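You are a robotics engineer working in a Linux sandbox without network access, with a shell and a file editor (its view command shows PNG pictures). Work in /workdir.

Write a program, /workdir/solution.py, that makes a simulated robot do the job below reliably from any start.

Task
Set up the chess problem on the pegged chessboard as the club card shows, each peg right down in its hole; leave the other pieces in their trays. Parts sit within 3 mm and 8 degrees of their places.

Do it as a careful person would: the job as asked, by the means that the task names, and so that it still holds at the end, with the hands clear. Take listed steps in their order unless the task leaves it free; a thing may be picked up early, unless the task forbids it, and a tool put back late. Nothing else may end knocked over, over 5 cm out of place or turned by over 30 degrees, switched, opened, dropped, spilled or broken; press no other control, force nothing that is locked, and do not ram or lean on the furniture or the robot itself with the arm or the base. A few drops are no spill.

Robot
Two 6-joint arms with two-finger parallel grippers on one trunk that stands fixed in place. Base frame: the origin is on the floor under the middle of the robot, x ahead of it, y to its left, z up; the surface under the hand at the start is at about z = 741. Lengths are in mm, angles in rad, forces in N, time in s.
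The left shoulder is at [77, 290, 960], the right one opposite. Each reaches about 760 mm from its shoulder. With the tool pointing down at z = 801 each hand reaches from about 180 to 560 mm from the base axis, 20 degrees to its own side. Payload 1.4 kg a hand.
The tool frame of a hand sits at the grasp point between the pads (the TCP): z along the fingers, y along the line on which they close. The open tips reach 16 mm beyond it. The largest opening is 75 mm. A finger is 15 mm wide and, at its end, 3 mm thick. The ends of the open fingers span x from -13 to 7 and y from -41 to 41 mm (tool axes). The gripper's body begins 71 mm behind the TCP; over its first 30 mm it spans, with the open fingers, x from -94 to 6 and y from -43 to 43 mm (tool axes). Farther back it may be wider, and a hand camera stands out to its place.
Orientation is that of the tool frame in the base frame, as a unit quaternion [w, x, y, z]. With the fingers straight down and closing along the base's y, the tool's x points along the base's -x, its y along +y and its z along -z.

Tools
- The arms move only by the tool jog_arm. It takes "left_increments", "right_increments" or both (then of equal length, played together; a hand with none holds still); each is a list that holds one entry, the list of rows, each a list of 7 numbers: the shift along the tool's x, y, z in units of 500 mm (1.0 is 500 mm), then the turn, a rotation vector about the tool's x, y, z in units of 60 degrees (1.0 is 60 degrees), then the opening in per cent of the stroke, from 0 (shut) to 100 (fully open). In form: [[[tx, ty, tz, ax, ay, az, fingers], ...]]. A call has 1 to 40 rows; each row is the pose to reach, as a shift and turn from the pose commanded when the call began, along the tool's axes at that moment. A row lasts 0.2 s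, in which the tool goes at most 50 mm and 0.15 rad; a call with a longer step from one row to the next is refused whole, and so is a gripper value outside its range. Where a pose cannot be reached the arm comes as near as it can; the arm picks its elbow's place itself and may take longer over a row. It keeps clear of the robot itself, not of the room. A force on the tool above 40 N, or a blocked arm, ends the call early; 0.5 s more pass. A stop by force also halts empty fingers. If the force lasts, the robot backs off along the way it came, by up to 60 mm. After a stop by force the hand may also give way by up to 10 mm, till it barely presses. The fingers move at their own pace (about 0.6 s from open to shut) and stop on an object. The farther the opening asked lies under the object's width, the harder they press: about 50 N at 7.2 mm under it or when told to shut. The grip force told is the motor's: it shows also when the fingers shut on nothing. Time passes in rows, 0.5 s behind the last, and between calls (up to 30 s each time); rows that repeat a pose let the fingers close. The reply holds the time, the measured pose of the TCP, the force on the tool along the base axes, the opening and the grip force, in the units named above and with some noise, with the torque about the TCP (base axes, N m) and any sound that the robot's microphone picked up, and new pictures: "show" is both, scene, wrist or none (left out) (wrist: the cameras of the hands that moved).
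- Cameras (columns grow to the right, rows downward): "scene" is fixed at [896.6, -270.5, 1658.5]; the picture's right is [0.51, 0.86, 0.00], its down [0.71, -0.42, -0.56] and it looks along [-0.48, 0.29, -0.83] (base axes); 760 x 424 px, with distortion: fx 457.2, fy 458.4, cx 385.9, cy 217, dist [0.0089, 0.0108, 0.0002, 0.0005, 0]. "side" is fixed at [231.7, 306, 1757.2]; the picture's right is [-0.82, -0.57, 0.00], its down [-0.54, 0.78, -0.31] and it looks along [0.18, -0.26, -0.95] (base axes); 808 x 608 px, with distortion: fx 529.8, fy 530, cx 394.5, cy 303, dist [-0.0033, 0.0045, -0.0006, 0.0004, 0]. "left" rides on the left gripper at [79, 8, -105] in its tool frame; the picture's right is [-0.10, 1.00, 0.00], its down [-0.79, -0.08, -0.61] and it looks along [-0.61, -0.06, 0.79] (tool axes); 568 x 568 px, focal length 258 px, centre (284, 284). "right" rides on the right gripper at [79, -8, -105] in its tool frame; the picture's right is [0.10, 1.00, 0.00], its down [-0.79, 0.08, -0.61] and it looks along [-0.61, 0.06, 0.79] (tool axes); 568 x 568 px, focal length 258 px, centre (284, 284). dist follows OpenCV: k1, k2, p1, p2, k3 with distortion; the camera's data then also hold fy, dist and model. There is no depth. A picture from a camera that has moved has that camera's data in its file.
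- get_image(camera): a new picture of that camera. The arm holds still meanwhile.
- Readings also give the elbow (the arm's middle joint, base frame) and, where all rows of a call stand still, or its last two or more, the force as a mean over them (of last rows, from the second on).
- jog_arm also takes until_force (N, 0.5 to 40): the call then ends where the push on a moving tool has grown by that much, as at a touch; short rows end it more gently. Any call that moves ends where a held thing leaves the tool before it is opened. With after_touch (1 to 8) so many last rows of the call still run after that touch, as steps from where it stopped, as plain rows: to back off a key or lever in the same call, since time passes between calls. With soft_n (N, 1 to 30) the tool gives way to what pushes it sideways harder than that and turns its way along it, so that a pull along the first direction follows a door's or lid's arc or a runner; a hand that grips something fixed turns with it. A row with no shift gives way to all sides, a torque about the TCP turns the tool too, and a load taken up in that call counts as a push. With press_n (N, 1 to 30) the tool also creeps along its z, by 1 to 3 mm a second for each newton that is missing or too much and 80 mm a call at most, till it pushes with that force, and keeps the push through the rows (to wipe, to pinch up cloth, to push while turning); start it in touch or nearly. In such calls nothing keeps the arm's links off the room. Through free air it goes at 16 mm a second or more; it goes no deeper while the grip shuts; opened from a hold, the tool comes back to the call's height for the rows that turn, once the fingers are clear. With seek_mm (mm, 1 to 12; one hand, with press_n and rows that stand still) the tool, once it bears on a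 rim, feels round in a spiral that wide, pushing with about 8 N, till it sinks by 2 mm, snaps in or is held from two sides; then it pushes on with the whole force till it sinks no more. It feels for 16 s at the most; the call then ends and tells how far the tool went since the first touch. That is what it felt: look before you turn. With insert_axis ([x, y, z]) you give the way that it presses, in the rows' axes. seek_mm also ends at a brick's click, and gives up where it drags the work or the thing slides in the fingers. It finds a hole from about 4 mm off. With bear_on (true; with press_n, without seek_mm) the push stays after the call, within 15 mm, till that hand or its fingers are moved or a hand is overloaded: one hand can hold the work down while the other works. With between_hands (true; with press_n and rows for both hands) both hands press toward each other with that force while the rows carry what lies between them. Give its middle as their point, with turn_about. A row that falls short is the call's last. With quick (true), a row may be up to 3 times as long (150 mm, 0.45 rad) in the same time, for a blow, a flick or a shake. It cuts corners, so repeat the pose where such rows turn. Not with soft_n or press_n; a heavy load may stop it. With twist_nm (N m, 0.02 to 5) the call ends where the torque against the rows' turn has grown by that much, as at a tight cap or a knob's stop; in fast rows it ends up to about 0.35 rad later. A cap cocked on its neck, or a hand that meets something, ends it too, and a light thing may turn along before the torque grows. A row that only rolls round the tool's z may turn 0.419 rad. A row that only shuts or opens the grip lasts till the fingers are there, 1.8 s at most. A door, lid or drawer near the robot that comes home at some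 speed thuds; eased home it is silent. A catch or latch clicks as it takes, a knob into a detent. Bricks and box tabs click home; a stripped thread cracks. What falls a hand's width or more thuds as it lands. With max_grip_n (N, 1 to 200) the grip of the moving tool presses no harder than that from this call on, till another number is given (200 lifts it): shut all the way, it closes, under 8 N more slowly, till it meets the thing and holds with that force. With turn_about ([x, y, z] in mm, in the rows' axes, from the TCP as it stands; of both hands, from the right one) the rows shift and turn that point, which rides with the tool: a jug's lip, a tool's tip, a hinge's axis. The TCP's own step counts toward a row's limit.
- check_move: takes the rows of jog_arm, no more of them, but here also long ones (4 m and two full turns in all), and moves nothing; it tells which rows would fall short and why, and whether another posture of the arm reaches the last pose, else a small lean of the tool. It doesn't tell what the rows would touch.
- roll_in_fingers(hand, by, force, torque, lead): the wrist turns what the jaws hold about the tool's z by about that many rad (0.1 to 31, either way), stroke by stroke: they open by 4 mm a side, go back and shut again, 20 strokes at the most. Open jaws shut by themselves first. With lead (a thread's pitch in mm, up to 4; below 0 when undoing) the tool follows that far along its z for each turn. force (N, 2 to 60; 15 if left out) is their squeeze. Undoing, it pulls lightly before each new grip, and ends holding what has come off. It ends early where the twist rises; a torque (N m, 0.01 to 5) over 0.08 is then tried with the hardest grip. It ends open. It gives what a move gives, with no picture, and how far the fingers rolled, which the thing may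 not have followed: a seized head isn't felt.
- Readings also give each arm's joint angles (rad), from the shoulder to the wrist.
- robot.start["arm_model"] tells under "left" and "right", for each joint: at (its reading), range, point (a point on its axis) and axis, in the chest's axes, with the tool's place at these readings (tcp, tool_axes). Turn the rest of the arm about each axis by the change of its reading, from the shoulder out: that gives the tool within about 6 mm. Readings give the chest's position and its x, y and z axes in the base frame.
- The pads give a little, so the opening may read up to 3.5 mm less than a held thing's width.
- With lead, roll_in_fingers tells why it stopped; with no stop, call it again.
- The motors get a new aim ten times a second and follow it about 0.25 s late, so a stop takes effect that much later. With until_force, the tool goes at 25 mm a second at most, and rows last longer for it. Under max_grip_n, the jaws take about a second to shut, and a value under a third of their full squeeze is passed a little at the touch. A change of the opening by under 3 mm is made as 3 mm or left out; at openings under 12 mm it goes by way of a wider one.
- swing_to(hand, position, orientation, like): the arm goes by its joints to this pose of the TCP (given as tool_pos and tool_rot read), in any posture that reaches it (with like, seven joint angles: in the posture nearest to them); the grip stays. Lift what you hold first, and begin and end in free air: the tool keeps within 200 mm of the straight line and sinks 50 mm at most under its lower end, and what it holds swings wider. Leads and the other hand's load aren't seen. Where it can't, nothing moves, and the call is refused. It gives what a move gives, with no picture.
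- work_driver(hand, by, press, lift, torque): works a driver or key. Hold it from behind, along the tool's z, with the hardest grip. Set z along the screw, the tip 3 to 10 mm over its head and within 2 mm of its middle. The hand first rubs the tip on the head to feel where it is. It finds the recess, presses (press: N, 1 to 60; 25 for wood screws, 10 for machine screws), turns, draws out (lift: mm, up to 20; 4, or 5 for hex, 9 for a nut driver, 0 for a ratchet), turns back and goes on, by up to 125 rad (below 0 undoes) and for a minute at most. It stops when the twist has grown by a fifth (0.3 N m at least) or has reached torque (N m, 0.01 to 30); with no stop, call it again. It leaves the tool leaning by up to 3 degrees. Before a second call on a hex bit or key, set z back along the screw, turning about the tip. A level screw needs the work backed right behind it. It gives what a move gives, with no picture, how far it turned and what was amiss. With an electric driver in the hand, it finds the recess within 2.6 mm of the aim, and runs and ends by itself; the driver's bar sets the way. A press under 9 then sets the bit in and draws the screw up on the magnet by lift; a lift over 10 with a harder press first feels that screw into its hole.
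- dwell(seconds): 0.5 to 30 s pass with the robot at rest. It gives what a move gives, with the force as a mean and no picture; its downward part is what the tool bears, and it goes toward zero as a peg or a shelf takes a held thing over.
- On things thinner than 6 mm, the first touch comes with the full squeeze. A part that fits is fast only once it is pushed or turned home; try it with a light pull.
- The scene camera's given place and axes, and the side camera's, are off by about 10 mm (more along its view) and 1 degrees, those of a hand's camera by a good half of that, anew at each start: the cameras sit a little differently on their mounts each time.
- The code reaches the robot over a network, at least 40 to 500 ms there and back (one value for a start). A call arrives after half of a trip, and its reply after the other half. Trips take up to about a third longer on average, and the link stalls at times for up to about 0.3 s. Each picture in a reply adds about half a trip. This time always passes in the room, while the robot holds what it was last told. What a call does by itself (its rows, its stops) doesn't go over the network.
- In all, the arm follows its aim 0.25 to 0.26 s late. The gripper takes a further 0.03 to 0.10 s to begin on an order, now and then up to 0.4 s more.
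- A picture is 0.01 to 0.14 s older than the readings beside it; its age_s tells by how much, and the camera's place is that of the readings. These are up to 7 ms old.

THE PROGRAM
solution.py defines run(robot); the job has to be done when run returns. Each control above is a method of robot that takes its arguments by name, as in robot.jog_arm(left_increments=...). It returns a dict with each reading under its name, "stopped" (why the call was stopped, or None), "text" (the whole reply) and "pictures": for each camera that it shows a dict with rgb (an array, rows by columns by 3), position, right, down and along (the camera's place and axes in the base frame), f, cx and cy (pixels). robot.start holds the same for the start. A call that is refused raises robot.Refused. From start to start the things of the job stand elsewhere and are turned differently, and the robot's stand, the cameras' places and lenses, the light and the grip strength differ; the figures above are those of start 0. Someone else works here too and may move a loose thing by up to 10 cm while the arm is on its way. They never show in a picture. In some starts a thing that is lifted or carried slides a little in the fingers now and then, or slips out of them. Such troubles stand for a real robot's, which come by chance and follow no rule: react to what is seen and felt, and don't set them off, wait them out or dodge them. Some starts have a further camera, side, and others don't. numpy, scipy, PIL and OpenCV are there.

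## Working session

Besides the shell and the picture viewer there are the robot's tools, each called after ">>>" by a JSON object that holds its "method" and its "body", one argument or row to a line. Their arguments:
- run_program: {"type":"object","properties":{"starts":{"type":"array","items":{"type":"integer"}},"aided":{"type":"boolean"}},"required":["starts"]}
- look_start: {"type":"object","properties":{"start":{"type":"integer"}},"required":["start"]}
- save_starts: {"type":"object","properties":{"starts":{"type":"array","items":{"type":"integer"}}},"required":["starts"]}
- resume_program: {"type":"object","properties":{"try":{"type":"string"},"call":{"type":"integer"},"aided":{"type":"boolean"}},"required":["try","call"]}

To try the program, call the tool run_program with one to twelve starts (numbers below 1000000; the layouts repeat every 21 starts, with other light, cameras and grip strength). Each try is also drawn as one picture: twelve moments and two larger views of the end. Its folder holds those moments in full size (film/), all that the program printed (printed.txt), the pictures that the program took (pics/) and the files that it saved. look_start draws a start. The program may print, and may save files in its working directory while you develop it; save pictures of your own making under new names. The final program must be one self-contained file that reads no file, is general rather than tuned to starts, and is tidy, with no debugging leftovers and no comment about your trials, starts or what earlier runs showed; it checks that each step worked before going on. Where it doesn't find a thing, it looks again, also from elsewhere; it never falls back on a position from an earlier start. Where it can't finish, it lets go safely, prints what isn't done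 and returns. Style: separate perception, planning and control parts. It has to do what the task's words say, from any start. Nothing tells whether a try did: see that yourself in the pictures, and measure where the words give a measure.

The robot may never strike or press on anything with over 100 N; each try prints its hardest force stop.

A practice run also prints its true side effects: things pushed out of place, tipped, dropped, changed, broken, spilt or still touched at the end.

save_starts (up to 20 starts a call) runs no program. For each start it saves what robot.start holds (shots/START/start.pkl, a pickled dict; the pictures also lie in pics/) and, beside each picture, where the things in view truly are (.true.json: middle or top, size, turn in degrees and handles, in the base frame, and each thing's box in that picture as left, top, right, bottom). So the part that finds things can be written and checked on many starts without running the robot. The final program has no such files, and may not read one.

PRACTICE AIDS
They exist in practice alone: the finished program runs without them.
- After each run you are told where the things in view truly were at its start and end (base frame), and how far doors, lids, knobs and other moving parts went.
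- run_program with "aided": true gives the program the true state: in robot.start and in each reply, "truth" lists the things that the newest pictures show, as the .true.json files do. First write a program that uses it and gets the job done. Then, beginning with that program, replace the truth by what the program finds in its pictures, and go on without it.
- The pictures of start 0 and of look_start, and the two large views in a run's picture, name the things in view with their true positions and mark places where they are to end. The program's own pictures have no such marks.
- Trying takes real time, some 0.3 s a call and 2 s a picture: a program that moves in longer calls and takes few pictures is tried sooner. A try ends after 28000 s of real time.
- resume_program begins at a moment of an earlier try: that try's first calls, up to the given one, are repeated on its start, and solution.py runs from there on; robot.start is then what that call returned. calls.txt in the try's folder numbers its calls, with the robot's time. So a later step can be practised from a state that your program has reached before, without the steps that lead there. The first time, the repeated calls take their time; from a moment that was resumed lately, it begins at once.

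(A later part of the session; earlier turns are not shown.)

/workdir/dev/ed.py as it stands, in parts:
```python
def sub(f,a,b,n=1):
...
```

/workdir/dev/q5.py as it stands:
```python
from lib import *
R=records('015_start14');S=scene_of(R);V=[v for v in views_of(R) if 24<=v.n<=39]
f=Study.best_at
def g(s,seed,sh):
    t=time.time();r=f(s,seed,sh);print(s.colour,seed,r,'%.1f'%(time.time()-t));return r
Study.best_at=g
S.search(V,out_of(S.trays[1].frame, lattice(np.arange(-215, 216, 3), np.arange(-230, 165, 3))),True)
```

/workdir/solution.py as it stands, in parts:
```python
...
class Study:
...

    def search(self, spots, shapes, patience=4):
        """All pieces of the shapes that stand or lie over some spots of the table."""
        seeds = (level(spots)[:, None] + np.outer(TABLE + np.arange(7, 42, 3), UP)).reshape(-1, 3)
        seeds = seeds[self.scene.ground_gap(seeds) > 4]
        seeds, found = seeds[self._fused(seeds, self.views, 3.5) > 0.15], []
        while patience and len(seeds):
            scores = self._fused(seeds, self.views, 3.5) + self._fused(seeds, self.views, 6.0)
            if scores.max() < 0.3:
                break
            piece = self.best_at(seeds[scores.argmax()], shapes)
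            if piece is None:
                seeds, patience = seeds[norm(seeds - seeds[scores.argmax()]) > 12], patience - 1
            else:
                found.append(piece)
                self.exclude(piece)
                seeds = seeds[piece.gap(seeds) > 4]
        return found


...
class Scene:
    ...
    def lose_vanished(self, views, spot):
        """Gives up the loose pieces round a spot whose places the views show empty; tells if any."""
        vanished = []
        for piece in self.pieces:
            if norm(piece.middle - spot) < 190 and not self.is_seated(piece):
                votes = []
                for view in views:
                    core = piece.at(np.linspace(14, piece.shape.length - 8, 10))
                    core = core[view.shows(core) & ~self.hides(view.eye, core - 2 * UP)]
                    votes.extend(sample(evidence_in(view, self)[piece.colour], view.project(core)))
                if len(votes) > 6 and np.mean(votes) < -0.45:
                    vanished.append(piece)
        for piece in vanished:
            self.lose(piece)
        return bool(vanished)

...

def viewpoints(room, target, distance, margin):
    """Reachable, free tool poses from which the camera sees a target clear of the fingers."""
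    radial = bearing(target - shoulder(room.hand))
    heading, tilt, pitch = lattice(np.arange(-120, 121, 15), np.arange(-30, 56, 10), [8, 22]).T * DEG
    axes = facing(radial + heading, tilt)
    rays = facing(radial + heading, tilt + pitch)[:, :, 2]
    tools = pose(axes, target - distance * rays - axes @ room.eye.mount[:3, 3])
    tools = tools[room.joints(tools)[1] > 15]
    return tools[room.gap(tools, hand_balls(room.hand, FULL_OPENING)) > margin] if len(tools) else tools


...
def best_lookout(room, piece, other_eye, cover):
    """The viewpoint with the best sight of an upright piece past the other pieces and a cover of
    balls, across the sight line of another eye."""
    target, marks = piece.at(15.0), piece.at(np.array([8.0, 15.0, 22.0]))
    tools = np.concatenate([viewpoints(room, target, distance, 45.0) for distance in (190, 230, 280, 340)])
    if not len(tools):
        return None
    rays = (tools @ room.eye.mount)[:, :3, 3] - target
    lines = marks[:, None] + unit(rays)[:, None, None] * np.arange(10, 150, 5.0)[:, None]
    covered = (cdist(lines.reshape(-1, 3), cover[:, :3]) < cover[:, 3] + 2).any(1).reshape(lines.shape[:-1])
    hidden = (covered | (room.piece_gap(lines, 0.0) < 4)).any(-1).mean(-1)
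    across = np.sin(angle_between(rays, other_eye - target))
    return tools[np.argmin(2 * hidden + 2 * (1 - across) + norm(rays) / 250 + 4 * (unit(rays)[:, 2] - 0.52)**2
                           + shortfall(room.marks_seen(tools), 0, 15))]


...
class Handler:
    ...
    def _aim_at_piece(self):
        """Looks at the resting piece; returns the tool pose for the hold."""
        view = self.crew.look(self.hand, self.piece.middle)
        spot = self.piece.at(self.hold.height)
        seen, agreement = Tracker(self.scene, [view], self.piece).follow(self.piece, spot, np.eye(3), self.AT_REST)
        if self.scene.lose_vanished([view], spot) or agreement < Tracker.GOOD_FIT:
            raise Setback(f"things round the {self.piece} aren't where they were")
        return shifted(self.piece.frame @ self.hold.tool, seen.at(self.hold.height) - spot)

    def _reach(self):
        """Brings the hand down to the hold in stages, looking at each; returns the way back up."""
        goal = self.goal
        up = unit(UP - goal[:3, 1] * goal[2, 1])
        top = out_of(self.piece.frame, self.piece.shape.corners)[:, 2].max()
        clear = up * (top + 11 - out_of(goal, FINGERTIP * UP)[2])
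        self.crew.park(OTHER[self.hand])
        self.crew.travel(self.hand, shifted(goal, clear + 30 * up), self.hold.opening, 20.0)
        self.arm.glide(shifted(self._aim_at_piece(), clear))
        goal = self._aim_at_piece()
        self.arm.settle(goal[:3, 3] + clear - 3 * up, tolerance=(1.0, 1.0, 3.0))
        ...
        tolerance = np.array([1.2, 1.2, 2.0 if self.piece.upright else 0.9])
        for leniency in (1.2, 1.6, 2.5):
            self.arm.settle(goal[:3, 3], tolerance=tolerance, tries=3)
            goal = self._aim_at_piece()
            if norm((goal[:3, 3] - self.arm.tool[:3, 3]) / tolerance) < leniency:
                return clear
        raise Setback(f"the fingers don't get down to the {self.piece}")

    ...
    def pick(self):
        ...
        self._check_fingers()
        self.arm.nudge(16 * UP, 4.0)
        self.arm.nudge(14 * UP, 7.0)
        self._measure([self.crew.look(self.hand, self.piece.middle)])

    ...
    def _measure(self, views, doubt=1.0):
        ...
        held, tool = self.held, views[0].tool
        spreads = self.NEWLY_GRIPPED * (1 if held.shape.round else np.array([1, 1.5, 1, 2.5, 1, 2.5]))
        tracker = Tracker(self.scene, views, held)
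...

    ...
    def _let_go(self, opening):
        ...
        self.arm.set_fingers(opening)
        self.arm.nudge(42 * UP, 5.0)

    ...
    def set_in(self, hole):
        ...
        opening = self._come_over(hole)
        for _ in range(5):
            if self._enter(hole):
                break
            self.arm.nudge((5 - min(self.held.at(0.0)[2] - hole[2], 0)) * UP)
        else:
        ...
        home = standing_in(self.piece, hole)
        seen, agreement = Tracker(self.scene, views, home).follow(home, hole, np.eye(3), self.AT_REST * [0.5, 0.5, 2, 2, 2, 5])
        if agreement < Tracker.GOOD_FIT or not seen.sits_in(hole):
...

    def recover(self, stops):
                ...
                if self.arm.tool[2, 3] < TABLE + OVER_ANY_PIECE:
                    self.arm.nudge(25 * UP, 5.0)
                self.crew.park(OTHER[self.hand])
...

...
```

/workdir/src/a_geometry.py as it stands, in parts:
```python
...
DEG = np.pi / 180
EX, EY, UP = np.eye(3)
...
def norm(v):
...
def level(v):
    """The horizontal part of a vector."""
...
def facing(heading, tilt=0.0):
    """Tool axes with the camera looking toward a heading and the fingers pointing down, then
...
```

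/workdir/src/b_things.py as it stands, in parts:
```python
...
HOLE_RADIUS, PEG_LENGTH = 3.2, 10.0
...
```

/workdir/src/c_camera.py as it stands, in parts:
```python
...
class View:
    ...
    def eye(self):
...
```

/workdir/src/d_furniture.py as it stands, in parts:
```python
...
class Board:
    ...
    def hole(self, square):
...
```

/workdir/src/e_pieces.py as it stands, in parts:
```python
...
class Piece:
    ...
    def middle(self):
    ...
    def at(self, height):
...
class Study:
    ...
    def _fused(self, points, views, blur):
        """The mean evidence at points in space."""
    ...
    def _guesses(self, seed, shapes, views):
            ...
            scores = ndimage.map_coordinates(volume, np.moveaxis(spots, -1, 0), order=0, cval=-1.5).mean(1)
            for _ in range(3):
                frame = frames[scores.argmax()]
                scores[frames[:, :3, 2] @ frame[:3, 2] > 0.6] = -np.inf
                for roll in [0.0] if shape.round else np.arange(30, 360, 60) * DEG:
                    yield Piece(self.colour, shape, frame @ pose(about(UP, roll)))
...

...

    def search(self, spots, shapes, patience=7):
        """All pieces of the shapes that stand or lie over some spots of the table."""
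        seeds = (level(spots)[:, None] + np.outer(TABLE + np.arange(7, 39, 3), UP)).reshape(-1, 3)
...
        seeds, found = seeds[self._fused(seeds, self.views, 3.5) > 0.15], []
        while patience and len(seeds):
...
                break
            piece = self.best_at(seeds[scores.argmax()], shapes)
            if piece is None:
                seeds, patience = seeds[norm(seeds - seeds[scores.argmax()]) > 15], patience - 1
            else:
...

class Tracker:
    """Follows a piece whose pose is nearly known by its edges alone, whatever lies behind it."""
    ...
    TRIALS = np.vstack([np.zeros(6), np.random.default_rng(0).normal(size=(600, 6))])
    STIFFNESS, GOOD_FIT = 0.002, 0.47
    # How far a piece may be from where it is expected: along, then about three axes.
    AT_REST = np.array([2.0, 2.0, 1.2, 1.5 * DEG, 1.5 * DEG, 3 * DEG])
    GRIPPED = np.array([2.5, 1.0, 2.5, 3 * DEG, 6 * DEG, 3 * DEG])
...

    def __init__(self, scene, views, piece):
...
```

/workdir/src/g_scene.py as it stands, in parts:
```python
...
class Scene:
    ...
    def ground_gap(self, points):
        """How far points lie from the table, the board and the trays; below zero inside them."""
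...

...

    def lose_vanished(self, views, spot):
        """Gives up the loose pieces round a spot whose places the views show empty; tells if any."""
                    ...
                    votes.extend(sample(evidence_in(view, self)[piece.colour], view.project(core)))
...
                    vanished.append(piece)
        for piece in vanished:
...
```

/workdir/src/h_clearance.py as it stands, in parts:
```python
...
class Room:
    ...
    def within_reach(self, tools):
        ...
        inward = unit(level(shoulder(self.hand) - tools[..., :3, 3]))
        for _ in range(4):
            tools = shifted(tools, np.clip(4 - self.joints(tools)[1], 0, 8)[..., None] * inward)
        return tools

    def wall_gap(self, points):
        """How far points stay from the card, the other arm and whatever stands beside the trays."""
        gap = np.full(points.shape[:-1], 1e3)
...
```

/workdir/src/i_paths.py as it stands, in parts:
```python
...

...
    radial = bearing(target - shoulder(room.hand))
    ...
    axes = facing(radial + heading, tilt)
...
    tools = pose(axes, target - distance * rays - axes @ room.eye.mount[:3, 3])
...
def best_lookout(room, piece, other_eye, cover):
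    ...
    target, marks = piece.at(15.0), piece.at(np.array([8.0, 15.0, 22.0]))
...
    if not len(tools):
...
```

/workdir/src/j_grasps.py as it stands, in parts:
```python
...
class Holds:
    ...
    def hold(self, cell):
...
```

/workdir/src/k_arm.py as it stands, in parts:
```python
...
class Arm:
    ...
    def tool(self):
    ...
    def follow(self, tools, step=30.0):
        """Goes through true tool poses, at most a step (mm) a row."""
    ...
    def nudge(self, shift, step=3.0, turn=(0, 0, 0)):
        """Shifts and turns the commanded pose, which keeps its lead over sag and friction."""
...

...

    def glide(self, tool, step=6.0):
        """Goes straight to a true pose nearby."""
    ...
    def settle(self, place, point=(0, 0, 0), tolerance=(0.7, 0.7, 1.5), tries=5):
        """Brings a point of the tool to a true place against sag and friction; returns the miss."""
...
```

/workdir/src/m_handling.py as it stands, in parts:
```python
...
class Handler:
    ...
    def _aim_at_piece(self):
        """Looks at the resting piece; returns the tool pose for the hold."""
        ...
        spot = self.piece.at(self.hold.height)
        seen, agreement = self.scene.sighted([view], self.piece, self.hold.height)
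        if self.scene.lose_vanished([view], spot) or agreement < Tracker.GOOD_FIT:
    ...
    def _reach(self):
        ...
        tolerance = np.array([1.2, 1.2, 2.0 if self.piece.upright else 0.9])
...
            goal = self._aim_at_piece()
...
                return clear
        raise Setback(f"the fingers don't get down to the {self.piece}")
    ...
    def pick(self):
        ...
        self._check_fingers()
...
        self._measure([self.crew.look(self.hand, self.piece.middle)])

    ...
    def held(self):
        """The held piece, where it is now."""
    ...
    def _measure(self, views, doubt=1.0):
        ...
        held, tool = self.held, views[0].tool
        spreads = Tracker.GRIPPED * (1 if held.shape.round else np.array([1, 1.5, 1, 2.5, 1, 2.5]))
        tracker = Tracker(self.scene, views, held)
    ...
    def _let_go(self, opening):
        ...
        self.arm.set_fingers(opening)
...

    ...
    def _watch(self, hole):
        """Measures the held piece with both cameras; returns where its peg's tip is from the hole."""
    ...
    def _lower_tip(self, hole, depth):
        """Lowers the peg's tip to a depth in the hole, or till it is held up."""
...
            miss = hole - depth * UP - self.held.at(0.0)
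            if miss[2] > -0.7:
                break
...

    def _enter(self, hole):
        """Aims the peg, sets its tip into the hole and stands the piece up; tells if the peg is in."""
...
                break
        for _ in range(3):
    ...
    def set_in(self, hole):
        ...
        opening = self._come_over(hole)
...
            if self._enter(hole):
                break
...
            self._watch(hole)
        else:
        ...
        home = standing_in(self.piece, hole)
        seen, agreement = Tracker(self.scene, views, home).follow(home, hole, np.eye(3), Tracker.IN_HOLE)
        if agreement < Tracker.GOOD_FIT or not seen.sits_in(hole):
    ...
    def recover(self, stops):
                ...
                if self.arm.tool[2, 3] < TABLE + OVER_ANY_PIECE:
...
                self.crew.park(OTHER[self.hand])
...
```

```bash
cd /workdir/dev && export OMP_NUM_THREADS=1 OPENBLAS_NUM_THREADS=1 && cat > e1.py <<'E'
from ed import sub
f='src/i_paths.py'
sub(f,'''def viewpoints(room, target, distance, margin):
    """Reachable, free tool poses from which the camera sees a target clear of the fingers."""''','''def viewpoints(room, target, distance, margin, aside=0.0):
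    """Reachable, free tool poses from which the camera sees a target clear of the fingers, by
    some angle aside from the picture's middle."""''')
sub(f,"rays = facing(radial + heading, tilt + pitch)[:, :, 2]","rays = facing(radial + heading, tilt + pitch) @ [0, np.sin(aside), np.cos(aside)]")
sub(f,"    tools = np.concatenate([viewpoints(room, target, distance, 45.0) for distance in (190, 230, 280, 340)])","""    tools = np.concatenate([viewpoints(room, target, distance, 40.0, aside * DEG)
                            for distance in (190, 230, 280, 340, 420) for aside in (0, -25, 25)])""")
f='src/e_pieces.py'
sub(f,"patience=4","patience=7")
sub(f,"np.arange(7, 42, 3)","np.arange(7, 39, 3)")
sub(f,"        seeds = seeds[self.scene.ground_gap(seeds) > 4]\n","        seeds = seeds[np.abs(self.scene.ground_gap(seeds) - 13) < 9]\n")
sub(f,'''            scores = self._fused(seeds, self.views, 3.5) + self._fused(seeds, self.views, 6.0)
            if scores.max() < 0.3:
                break
''','''            core, body, around = (self._fused(seeds, self.views, blur) for blur in (3.5, 6.0, 16.0))
            scores = np.where(core + body > 0.3, core + body - 1.5 * around, -np.inf)
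            if np.isinf(scores.max()):
                break
''')
sub(f,"seeds[scores.argmax()]) > 12]","seeds[scores.argmax()]) > 15]")
f='src/g_scene.py'
sub(f,'''                if len(votes) > 6 and np.mean(votes) < -0.45:
''','''                if len(votes) > 6 and np.mean(votes) < -0.45 and self.sighted(views, piece)[1] < 0.42:
''')
sub(f,'''    def lose_vanished(''','''    def sighted(self, views, piece, height=PEG_LENGTH):
        """A resting piece as the views show it, and the share of its outline that lies on edges."""
        return Tracker(self, views, piece).follow(piece, piece.at(height), np.eye(3), Tracker.AT_REST)

    def lose_vanished(''')
sub('src/e_pieces.py','''    STIFFNESS, GOOD_FIT = 0.002, 0.47
''','''    STIFFNESS, GOOD_FIT = 0.002, 0.47
    # How far a piece may be from where it is expected: along, then about three axes.
    AT_REST = np.array([2.0, 2.0, 1.2, 1.5 * DEG, 1.5 * DEG, 3 * DEG])
    GRIPPED = np.array([2.5, 1.0, 2.5, 3 * DEG, 6 * DEG, 3 * DEG])
    IN_HOLE = np.array([1.0, 1.0, 2.4, 3 * DEG, 3 * DEG, 15 * DEG])
''')
f='src/k_arm.py'
sub(f,'''    def glide(self''','''    def rise(self, height, step=5.0):
        """Goes straight up, after giving up any push downward."""
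        self.nudge((height + max(self.reading[2, 3] - self.command[2, 3], 0)) * UP, step)

    def glide(self''')
f='src/m_handling.py'
sub(f,'''    # How far a piece may be from where it is expected: along, then about three axes.
    AT_REST = np.array([2.0, 2.0, 1.2, 1.5 * DEG, 1.5 * DEG, 3 * DEG])
    NEWLY_GRIPPED = np.array([2.5, 1.0, 2.5, 3 * DEG, 6 * DEG, 3 * DEG])
''','')
sub(f,"Tracker(self.scene, [view], self.piece).follow(self.piece, spot, np.eye(3), self.AT_REST)","self.scene.sighted([view], self.piece, self.hold.height)")
sub(f,"self.NEWLY_GRIPPED","Tracker.GRIPPED")
sub(f,"self.AT_REST * [0.5, 0.5, 2, 2, 2, 5]","Tracker.IN_HOLE")
sub(f,'''        for leniency in (1.2, 1.6, 2.5):
            self.arm.settle(goal[:3, 3], tolerance=tolerance, tries=3)
            goal = self._aim_at_piece()
            if norm((goal[:3, 3] - self.arm.tool[:3, 3]) / tolerance) < leniency:
''','''        for tries, leniency in ((3, [0.3, 0.3, 0.3]), (2, [0.8, 0.8, 1.6]), (2, [2.0, 2.0, 3.0])):
            self.arm.settle(goal[:3, 3], tolerance=tolerance, tries=tries)
            goal = self._aim_at_piece()
            if norm((goal[:3, 3] - self.arm.tool[:3, 3]) / (tolerance + leniency)) < 1:
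''')
sub(f,"        self.arm.nudge(16 * UP, 4.0)\n        self.arm.nudge(14 * UP, 7.0)\n","        self.arm.rise(16, 4.0)\n        self.arm.rise(14, 7.0)\n")
sub(f,"self.arm.nudge(42 * UP, 5.0)","self.arm.rise(42)")
sub(f,"self.arm.nudge(25 * UP, 5.0)","self.arm.rise(25)")
sub(f,'''        for _ in range(4):
            miss = hole - depth * UP - self.held.at(0.0)
            if miss[2] > -0.7:
                break
            self.arm.nudge(miss * [0.5, 0.5, 1.0], 2.0)
''','''        travel = self.held.at(0.0)[2] - hole[2] + depth + 9
        while travel > 1:
            miss = hole - depth * UP - self.held.at(0.0)
            if miss[2] > -0.7:
                break
            sink = min(max(-miss[2], 1.0), 4.5, travel)
            self.arm.nudge(0.5 * level(miss).clip(-1.5, 1.5) - sink * UP, 2.0)
            travel -= sink
''')
sub(f,'''        for _ in range(3):
            self.arm.settle(hole + 3 * UP, self.grip.at(0.0), (0.6, 0.6, 2.0))
            if norm(self._watch(hole)[:2]) < 1.1:
''','''        for tolerance in (0.8, 0.9, 1.1, 1.3):
            self.arm.settle(hole + 2.5 * UP, self.grip.at(0.0), (0.5, 0.5, 1.6))
            if norm(self._watch(hole)[:2]) < tolerance:
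''')
sub(f,"for _ in range(5):\n            if self._enter","for _ in range(7):\n            if self._enter")
sub(f,"self.arm.nudge((5 - min(self.held.at(0.0)[2] - hole[2], 0)) * UP)","self.arm.rise(5 + max(hole[2] - self.held.at(0.0)[2], 0), 3.0)\n            self._watch(hole)")
E
python e1.py; python q5.py; cd ..; ./build.sh hook trace
```

```text
white [428.91 405.87 778.  ] white rook 1.7
white [496.92 417.88 763.  ] white bishop 1.2
white [433.79 346.   766.  ] white king 1.1
white [587.44 351.16 754.  ] white knight 1.2
white [575.82 416.2  757.  ] white queen 1.3
white [383.62 336.34 766.  ] white pawn 0.7
white [671.05 313.78 769.  ] None 1.3
white [673.02 298.91 769.  ] None 1.3
2671 lines
```

>>> {"method": "run_program", "body": {
  "starts": [0,3,7,9,11,18],
  "aided": true
}}

```text
start 0: the program ran to its end; ended at 1425 s after 738 calls; force stops 0; side effects: none; picture: runs/016_start0/film.png
truly, at the start (base frame, mm): pegged chessboard middle [575.0, 14.0, 752.0], turned -97.0 degrees; white pegged king middle [462.0, 329.0, 755.0], turned 175.0 degrees; white pegged pawn middle [475.0, 387.0, 766.0], turned 138.0 degrees; white pegged knight middle [650.0, 414.0, 754.0], turned 12.0 degrees; white pegged queen middle [588.0, 237.0, 758.0], turned 168.0 degrees; black pegged pawn middle [417.0, -161.0, 766.0], turned -15.0 degrees; black pegged rook middle [460.0, -329.0, 771.0], turned -96.0 degrees; black pegged king middle [469.0, -370.0, 755.0], turned 86.0 degrees; black pegged pawn middle [479.0, -165.0, 766.0], turned 38.0 degrees; black pegged queen middle [466.0, -269.0, 778.0], turned -96.0 degrees; black chessmen tray middle [530.0, -276.0, 750.0], turned -96.0 degrees; black pegged knight middle [529.0,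 -336.0, 773.0], turned -96.0 degrees; white chessmen tray middle [595.0, 361.0, 750.0], turned -96.0 degrees; white pegged rook middle [536.0, 427.0, 771.0], turned -96.0 degrees
truly, at the end (base frame, mm): pegged chessboard middle [575.0, 14.0, 752.0], turned -97.0 degrees; white pegged king middle [461.0, -47.0, 788.0], turned 118.0 degrees; white pegged pawn middle [491.0, -51.0, 773.0], turned 86.0 degrees; white pegged knight middle [661.0, 413.0, 754.0], turned -12.0 degrees; white pegged queen middle [592.0, 27.0, 784.0], turned 113.0 degrees; black pegged pawn middle [636.0, -99.0, 773.0], turned -22.0 degrees; black pegged rook middle [677.0, -14.0, 777.0], turned -61.0 degrees; black pegged king middle [666.0, -103.0, 788.0], turned 104.0 degrees; black pegged pawn middle [640.0, -70.0, 773.0], turned 42.0 degrees; black pegged queen middle [466.0, -269.0, 778.0], turned -96.0 degrees; white pegged rook middle [536.0, 427.0, 771.0], turned -96.0 degrees; black chessmen tray middle [531.0, -276.0, 750.0], turned -96.0 degrees; black pegged knight middle [529.0, -336.0, 773.0], turned -96.0 degrees; white chessmen tray middle [595.0, 361.0, 750.0], turned -96.0 degrees; white pegged bishop middle [606.0, 420.0, 775.0], turned -96.0 degrees; sandwich press switch middle [395.0, -673.0, 929.0], turned to -7.0 degrees (shut -7.0, open 7.0)
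truly, parts that move: sandwich press switch turns from -7 (shut) to 7 (open) degrees: -7 at the start, -7 to -7 on the way, -7 at the end
Looking again, as the right arm stopped short: None.
open ['h6']
e8: H h8: S T H g7: H h7: H h6: S S S S S S S S S S S S S S d5: H g2: H g1: H ! H cpu 368

start 3: the program ran to its end; ended at 1660 s after 851 calls; force stops 0; side effects: none; picture: runs/016_start3/film.png
truly, at the start (base frame, mm): pegged chessboard middle [540.0, 72.0, 756.0], turned 9.0 degrees; white pegged king middle [462.0, 387.0, 786.0], turned -84.0 degrees; white pegged pawn middle [405.0, 427.0, 769.0], turned 51.0 degrees; white pegged knight middle [586.0, 301.0, 757.0], turned 84.0 degrees; white pegged queen middle [578.0, 348.0, 759.0], turned -174.0 degrees; black pegged pawn middle [461.0, -345.0, 769.0], turned 177.0 degrees; black pegged rook middle [508.0, -354.0, 759.0], turned 70.0 degrees; black pegged king middle [661.0, -283.0, 758.0], turned -52.0 degrees; black pegged pawn middle [633.0, -184.0, 769.0], turned -44.0 degrees; empty can middle [60.0, -659.0, 962.0], turned -174.0 degrees; sandwich press switch middle [538.0, -660.0, 933.0], turned to -7.0 degrees (shut -7.0, open 7.0); black pegged queen middle [526.0, -250.0, 782.0], turned -84.0 degrees; empty can middle [-24.0, -668.0, 962.0], turned -174.0 degrees; black pegged knight middle [602.0, -303.0, 776.0], turned -84.0 degrees; white pegged rook middle [456.0, 446.0, 775.0], turned -84.0 degrees; black chessmen tray middle [591.0, -244.0, 753.0], turned -84.0 degrees
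truly, at the end (base frame, mm): pegged chessboard middle [540.0, 72.0, 756.0], turned 9.0 degrees; white pegged king middle [631.0, -20.0, 792.0], turned -129.0 degrees; white pegged pawn middle [626.0, 9.0, 777.0], turned -20.0 degrees; white pegged knight middle [637.0, 133.0, 781.0], turned 47.0 degrees; white pegged queen middle [576.0, 348.0, 759.0], turned 9.0 degrees; black pegged pawn middle [603.0, 158.0, 777.0], turned -126.0 degrees; black pegged rook middle [539.0, 178.0, 780.0], turned -52.0 degrees; black pegged king middle [628.0, 192.0, 792.0], turned 94.0 degrees; black pegged pawn middle [632.0, 162.0, 777.0], turned 1.0 degrees; black pegged queen middle [527.0, -250.0, 782.0], turned -84.0 degrees; white pegged rook middle [457.0, 446.0, 775.0], turned -84.0 degrees; white chessmen tray middle [528.0, 393.0, 753.0], turned -84.0 degrees; black pegged knight middle [602.0, -303.0, 776.0], turned -84.0 degrees; black chessmen tray middle [591.0, -244.0, 753.0], turned -84.0 degrees; white pegged bishop middle [527.0, 453.0, 778.0], turned -84.0 degrees; sandwich press switch middle [538.0, -660.0, 933.0], turned to -7.0 degrees (shut -7.0, open 7.0)
truly, parts that move: sandwich press switch turns from -7 (shut) to 7 (open) degrees: -7 at the start, -7 to -7 on the way, -7 at the end
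Looking again, as the right arm stopped short: None.
Looking again, as the left arm stopped short: stopped in row 4 (left hand): the held thing left the tool; the commanded pose is now the measured one.
open ['d5']
h6: T H h7: H H h8: H H g1: H g2: H g7: H H e8: T ! H ! H d5: S S S S S S S S S S S S S S cpu 391

start 7: the program ran to its end; ended at 1394 s after 716 calls; force stops 0; side effects: none; picture: runs/016_start7/film.png
truly, at the start (base frame, mm): pegged chessboard middle [572.0, 12.0, 754.0], turned -84.0 degrees; white pegged king middle [422.0, 384.0, 757.0], turned -127.0 degrees; white pegged pawn middle [428.0, 297.0, 756.0], turned 104.0 degrees; white pegged knight middle [519.0, 218.0, 759.0], turned -164.0 degrees; white pegged queen middle [630.0, 328.0, 757.0], turned -88.0 degrees; black pegged pawn middle [469.0, -231.0, 767.0], turned -69.0 degrees; black pegged rook middle [477.0, -418.0, 759.0], turned -102.0 degrees; black pegged king middle [691.0, -198.0, 756.0], turned -122.0 degrees; black pegged pawn middle [548.0, -421.0, 767.0], turned 69.0 degrees; black pegged queen middle [538.0, -304.0, 780.0], turned -86.0 degrees; black chessmen tray middle [602.0, -299.0, 751.0], turned -86.0 degrees; black pegged knight middle [612.0, -359.0, 774.0], turned -86.0 degrees; white pegged rook middle [486.0, 394.0, 773.0], turned -86.0 degrees
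truly, at the end (base frame, mm): pegged chessboard middle [572.0, 12.0, 754.0], turned -84.0 degrees; white pegged king middle [476.0, -73.0, 790.0], turned 35.0 degrees; white pegged pawn middle [505.0, -70.0, 775.0], turned -173.0 degrees; white pegged knight middle [628.0, -87.0, 779.0], turned 118.0 degrees; white pegged queen middle [585.0, 29.0, 785.0], turned -121.0 degrees; black pegged pawn middle [658.0, -84.0, 775.0], turned -48.0 degrees; black pegged rook middle [678.0, 9.0, 778.0], turned 66.0 degrees; black pegged king middle [688.0, -80.0, 790.0], turned 91.0 degrees; black pegged pawn middle [655.0, -53.0, 775.0], turned 123.0 degrees; white pegged rook middle [484.0, 394.0, 773.0], turned -86.0 degrees; white chessmen tray middle [553.0, 339.0, 751.0], turned -86.0 degrees; black pegged queen middle [538.0, -304.0, 780.0], turned -86.0 degrees; white pegged bishop middle [554.0, 399.0, 776.0], turned -86.0 degrees; black chessmen tray middle [602.0, -300.0, 751.0], turned -86.0 degrees; black pegged knight middle [612.0, -359.0, 774.0], turned -86.0 degrees
truly, parts that move: sandwich press switch turns from -7 (shut) to 7 (open) degrees: -7 at the start, -7 to -7 on the way, -7 at the end
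Looking again, as the black king isn't seen sitting in its hole.
Looking again, as the right arm stopped short: stopped in row 8 (right hand): the held thing left the tool; the commanded pose is now the measured one.
Looking again, as things round the white pawn aren't where they were.
Looking again, as the right arm stopped short: None.
Looking again, as the right arm stopped short: None.
open []
h8: H ! H ! H e8: T H h7: H g7: H h6: T H d5: T H g2: H ! H ! H g1: ! H cpu 280

start 9: the program ran to its end; ended at 1374 s after 894 calls; force stops 0; side effects: none; picture: runs/016_start9/film.png
truly, at the start (base frame, mm): pegged chessboard middle [565.0, 155.0, 757.0], turned -86.0 degrees; white pegged king middle [467.0, 460.0, 787.0], turned -86.0 degrees; white pegged pawn middle [407.0, 380.0, 759.0], turned -132.0 degrees; white pegged knight middle [549.0, 601.0, 761.0], turned 4.0 degrees; white pegged queen middle [478.0, 354.0, 760.0], turned -75.0 degrees; black pegged pawn middle [451.0, -88.0, 770.0], turned -47.0 degrees; black pegged rook middle [445.0, -300.0, 760.0], turned -9.0 degrees; black pegged king middle [648.0, -150.0, 759.0], turned 134.0 degrees; black pegged pawn middle [619.0, -100.0, 770.0], turned -26.0 degrees; sandwich press switch middle [507.0, -604.0, 934.0], turned to -7.0 degrees (shut -7.0, open 7.0); empty can middle [30.0, -587.0, 963.0], turned -176.0 degrees; white chessmen tray middle [532.0, 464.0, 754.0], turned -86.0 degrees; white pegged rook middle [463.0, 520.0, 776.0], turned -86.0 degrees; black pegged queen middle [510.0, -194.0, 783.0], turned -86.0 degrees; white pegged bishop middle [533.0, 524.0, 779.0], turned -86.0 degrees; empty can middle [-55.0, -592.0, 963.0], turned -176.0 degrees
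truly, at the end (base frame, mm): pegged chessboard middle [565.0, 155.0, 757.0], turned -86.0 degrees; white pegged king middle [465.0, 73.0, 793.0], turned -138.0 degrees; white pegged pawn middle [495.0, 75.0, 778.0], turned 129.0 degrees; white pegged knight middle [617.0, 53.0, 782.0], turned -65.0 degrees; white pegged queen middle [578.0, 170.0, 788.0], turned 5.0 degrees; black pegged pawn middle [644.0, 85.0, 778.0], turned -33.0 degrees; black pegged rook middle [670.0, 146.0, 781.0], turned 150.0 degrees; black pegged king middle [677.0, 57.0, 793.0], turned 65.0 degrees; black pegged pawn middle [647.0, 55.0, 778.0], turned 30.0 degrees; black pegged queen middle [511.0, -195.0, 783.0], turned -86.0 degrees; white pegged rook middle [462.0, 520.0, 776.0], turned -86.0 degrees; white chessmen tray middle [531.0, 464.0, 754.0], turned -86.0 degrees; black pegged knight middle [585.0, -250.0, 777.0], turned -86.0 degrees; black chessmen tray middle [576.0, -190.0, 754.0], turned -86.0 degrees; white pegged bishop middle [532.0, 524.0, 779.0], turned -86.0 degrees; sandwich press switch middle [507.0, -604.0, 934.0], turned to -7.0 degrees (shut -7.0, open 7.0)
truly, parts that move: sandwich press switch turns from -7 (shut) to 7 (open) degrees: -7 at the start, -7 to -7 on the way, -7 at the end
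Looking again, as there is no free way for the right arm.
Looking again, as the peg of the white queen doesn't go in.
Looking again, as the left arm stopped short: None.
Looking again, as there is no free way for the right arm.
Looking again, as things round the white pawn aren't where they were.
open []
h8: T ! H e8: T H h7: H g7: H h6: T H d5: H miss miss miss miss miss miss miss ! H ! H ! H miss g2: H ! T H g1: H cpu 321

start 11: the program ran to its end; ended at 1730 s after 1071 calls; force stops 0; side effects: none; picture: runs/016_start11/film.png
truly, at the start (base frame, mm): pegged chessboard middle [541.0, 151.0, 753.0], turned -94.0 degrees; white pegged king middle [396.0, 526.0, 759.0], turned -60.0 degrees; white pegged pawn middle [402.0, 480.0, 767.0], turned 80.0 degrees; white pegged knight middle [638.0, 421.0, 755.0], turned 157.0 degrees; white pegged queen middle [538.0, 410.0, 779.0], turned -87.0 degrees; black pegged pawn middle [436.0, -98.0, 767.0], turned -127.0 degrees; black pegged rook middle [490.0, -281.0, 756.0], turned -160.0 degrees; black pegged king middle [551.0, -32.0, 757.0], turned -114.0 degrees; black pegged pawn middle [557.0, -282.0, 767.0], turned 158.0 degrees; sandwich press switch middle [499.0, -584.0, 930.0], turned to -7.0 degrees (shut -7.0, open 7.0); empty can middle [22.0, -564.0, 960.0], turned -177.0 degrees; white pegged rook middle [461.0, 525.0, 772.0], turned -87.0 degrees; empty can middle [-63.0, -569.0, 960.0], turned -177.0 degrees; black pegged queen middle [504.0, -174.0, 779.0], turned -87.0 degrees; white pegged bishop middle [531.0, 529.0, 776.0], turned -87.0 degrees; white chessmen tray middle [530.0, 469.0, 751.0], turned -87.0 degrees
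truly, at the end (base frame, mm): pegged chessboard middle [541.0, 151.0, 753.0], turned -94.0 degrees; white pegged king middle [431.0, 84.0, 789.0], turned -132.0 degrees; white pegged pawn middle [461.0, 81.0, 774.0], turned 18.0 degrees; white pegged knight middle [578.0, 44.0, 779.0], turned 114.0 degrees; white pegged queen middle [557.0, 165.0, 784.0], turned -114.0 degrees; black pegged pawn middle [611.0, 72.0, 774.0], turned -101.0 degrees; black pegged rook middle [644.0, 130.0, 777.0], turned 28.0 degrees; black pegged king middle [551.0, -32.0, 757.0], turned -114.0 degrees; black pegged pawn middle [609.0, 42.0, 774.0], turned -171.0 degrees; black pegged queen middle [504.0, -174.0, 779.0], turned -87.0 degrees; black chessmen tray middle [569.0, -170.0, 751.0], turned -87.0 degrees; black pegged knight middle [577.0, -229.0, 774.0], turned -87.0 degrees; white patch plug middle [785.0, -112.0, 753.0], turned 1.0 degrees; white patch plug middle [816.0, -112.0, 753.0], turned 1.0 degrees; white patch lead middle [803.0, -242.0, 750.0]; green patch plug middle [869.0, -111.0, 753.0], turned 1.0 degrees
truly, parts that move: sandwich press switch turns from -7 (shut) to 7 (open) degrees: -7 at the start, -7 to -7 on the way, -7 at the end
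Looking again, as the right arm stopped short: None.
Looking again, as the black king isn't found.
Looking again, as the black king isn't found.
Looking again, as the black king isn't found.
Looking again, as the fingers don't get down to the white knight.
open ['h8']
 line 2015, in _play
    raise Setback(f"the {self.hand} arm stopped short: {reply['stopped']}")
<run_path>.Setback: the left arm stopped short: None

e8: T H ! H h8: ! ! ! g7: H h7: H h6: S ! S S S T H d5: H g2: H g1: H miss miss miss miss miss miss ! cpu 455

start 18: the program ran to its end; ended at 1489 s after 871 calls; force stops 0; side effects: none; picture: runs/016_start18/film.png
truly, at the start (base frame, mm): pegged chessboard middle [577.0, 71.0, 751.0], turned -99.0 degrees; white pegged king middle [536.0, 382.0, 781.0], turned -93.0 degrees; white pegged pawn middle [467.0, 316.0, 753.0], turned 38.0 degrees; white pegged knight middle [663.0, 410.0, 752.0], turned 94.0 degrees; white pegged queen middle [565.0, 266.0, 754.0], turned -77.0 degrees; black pegged pawn middle [437.0, -361.0, 764.0], turned -88.0 degrees; black pegged rook middle [497.0, -317.0, 770.0], turned -93.0 degrees; black pegged king middle [531.0, -127.0, 756.0], turned -52.0 degrees; black pegged pawn middle [582.0, -372.0, 764.0], turned 38.0 degrees; black pegged queen middle [500.0, -257.0, 777.0], turned -93.0 degrees; white pegged rook middle [540.0, 442.0, 770.0], turned -93.0 degrees; black chessmen tray middle [565.0, -260.0, 748.0], turned -93.0 degrees; black pegged knight middle [567.0, -321.0, 771.0], turned -93.0 degrees; white pegged bishop middle [610.0, 438.0, 773.0], turned -93.0 degrees; white chessmen tray middle [601.0, 379.0, 748.0], turned -93.0 degrees; chess clock middle [111.0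, 827.0, 752.0], turned 177.0 degrees
truly, at the end (base frame, mm): pegged chessboard middle [577.0, 71.0, 751.0], turned -99.0 degrees; white pegged king middle [462.0, 14.0, 787.0], turned -127.0 degrees; white pegged pawn middle [492.0, 9.0, 772.0], turned 29.0 degrees; white pegged knight middle [605.0, -40.0, 776.0], turned 66.0 degrees; white pegged queen middle [594.0, 84.0, 782.0], turned -50.0 degrees; black pegged pawn middle [635.0, -44.0, 772.0], turned -30.0 degrees; black pegged rook middle [678.0, 40.0, 775.0], turned 23.0 degrees; black pegged king middle [665.0, -49.0, 787.0], turned 51.0 degrees; black pegged pawn middle [640.0, -14.0, 772.0], turned 47.0 degrees; black pegged queen middle [501.0, -258.0, 777.0], turned -93.0 degrees; black pegged knight middle [567.0, -322.0, 771.0], turned -93.0 degrees; black chessmen tray middle [566.0, -262.0, 748.0], turned -93.0 degrees; white pegged rook middle [539.0, 443.0, 770.0], turned -93.0 degrees; white chessmen tray middle [600.0, 379.0, 748.0], turned -93.0 degrees; white pegged bishop middle [608.0, 438.0, 773.0], turned -93.0 degrees
truly, parts that move: sandwich press switch turns from -7 (shut) to 7 (open) degrees: -7 at the start, -7 to -7 on the way, -7 at the end
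Looking again, as the white queen isn't seen sitting in its hole.
open []
e8: H miss miss H h8: H H g7: H h7: H h6: H T H d5: H miss miss ! T H g2: H g1: H cpu 318
```

```bash
cd /workdir && ls && wc -l src/* dev/*.py && ls runs | tail -20 && cat build.sh
```

```text
build.sh
dev
pics
runs
shots
solution.py
src
start0
v
   185 src/a_geometry.py
   127 src/b_things.py
   250 src/c_camera.py
   296 src/d_furniture.py
   333 src/e_pieces.py
    98 src/f_card.py
   131 src/g_scene.py
   127 src/h_clearance.py
    88 src/i_paths.py
   316 src/j_grasps.py
    92 src/k_arm.py
   114 src/l_crew.py
   219 src/m_handling.py
   122 src/n_job.py
    41 dev/brd.py
    37 dev/c1.py
    30 dev/c2.py
    26 dev/c3.py
    49 dev/c4.py
    18 dev/c5.py
    37 dev/c6.py
    27 dev/c7.py
    13 dev/c8.py
    10 dev/c9.py
     7 dev/cl.py
    27 dev/common.py
    87 dev/e1.py
    35 dev/e2.py
    20 dev/e3.py
    19 dev/e4.py
    16 dev/e5.py
    23 dev/e6.py
    16 dev/e7.py
    32 dev/e8.py
     2 dev/ed.py
     8 dev/ev.py
    67 dev/f1.py
    17 dev/fake.py
    12 dev/fr.py
    42 dev/g1.py
    11 dev/g2.py
    17 dev/h1.py
    65 dev/hook.py
    15 dev/k1.py
    61 dev/kin.py
    56 dev/lib.py
     8 dev/p1.py
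    41 dev/p2.py
    24 dev/p3.py
    37 dev/p4.py
    31 dev/p5.py
    15 dev/p6.py
    19 dev/p7.py
    15 dev/p8.py
     9 dev/p9.py
     9 dev/q1.py
    15 dev/q2.py
    11 dev/q3.py
    35 dev/q4.py
     7 dev/q5.py
     7 dev/q6.py
    13 dev/show.py
    43 dev/t1.py
    17 dev/t2.py
    18 dev/t3.py
    21 dev/t4.py
    29 dev/t5.py
    80 dev/trace.py
    24 dev/xl.py
  3969 total
009_start0
010_start0
011_start0
012_start0
013_start1
013_start14
014_start1
014_start11
014_start14
014_start3
014_start7
014_start9
015_start1
015_start14
016_start0
016_start11
016_start18
016_start3
016_start7
016_start9
#!/bin/bash
# build.sh [extra dev files]
cd /workdir
python - "$@" <<'P'
import glob,sys
s='\n\n\n'.join(open(f).read().strip('\n') for f in sorted(glob.glob('src/[a-z]_*.py')))+'\n'
for f in sys.argv[1:]: s+=open('dev/'+f+'.py').read()+'\n'
open('solution.py','w').write(s);compile(s,'solution.py','exec');print(len(s.splitlines()),'lines')
P
```

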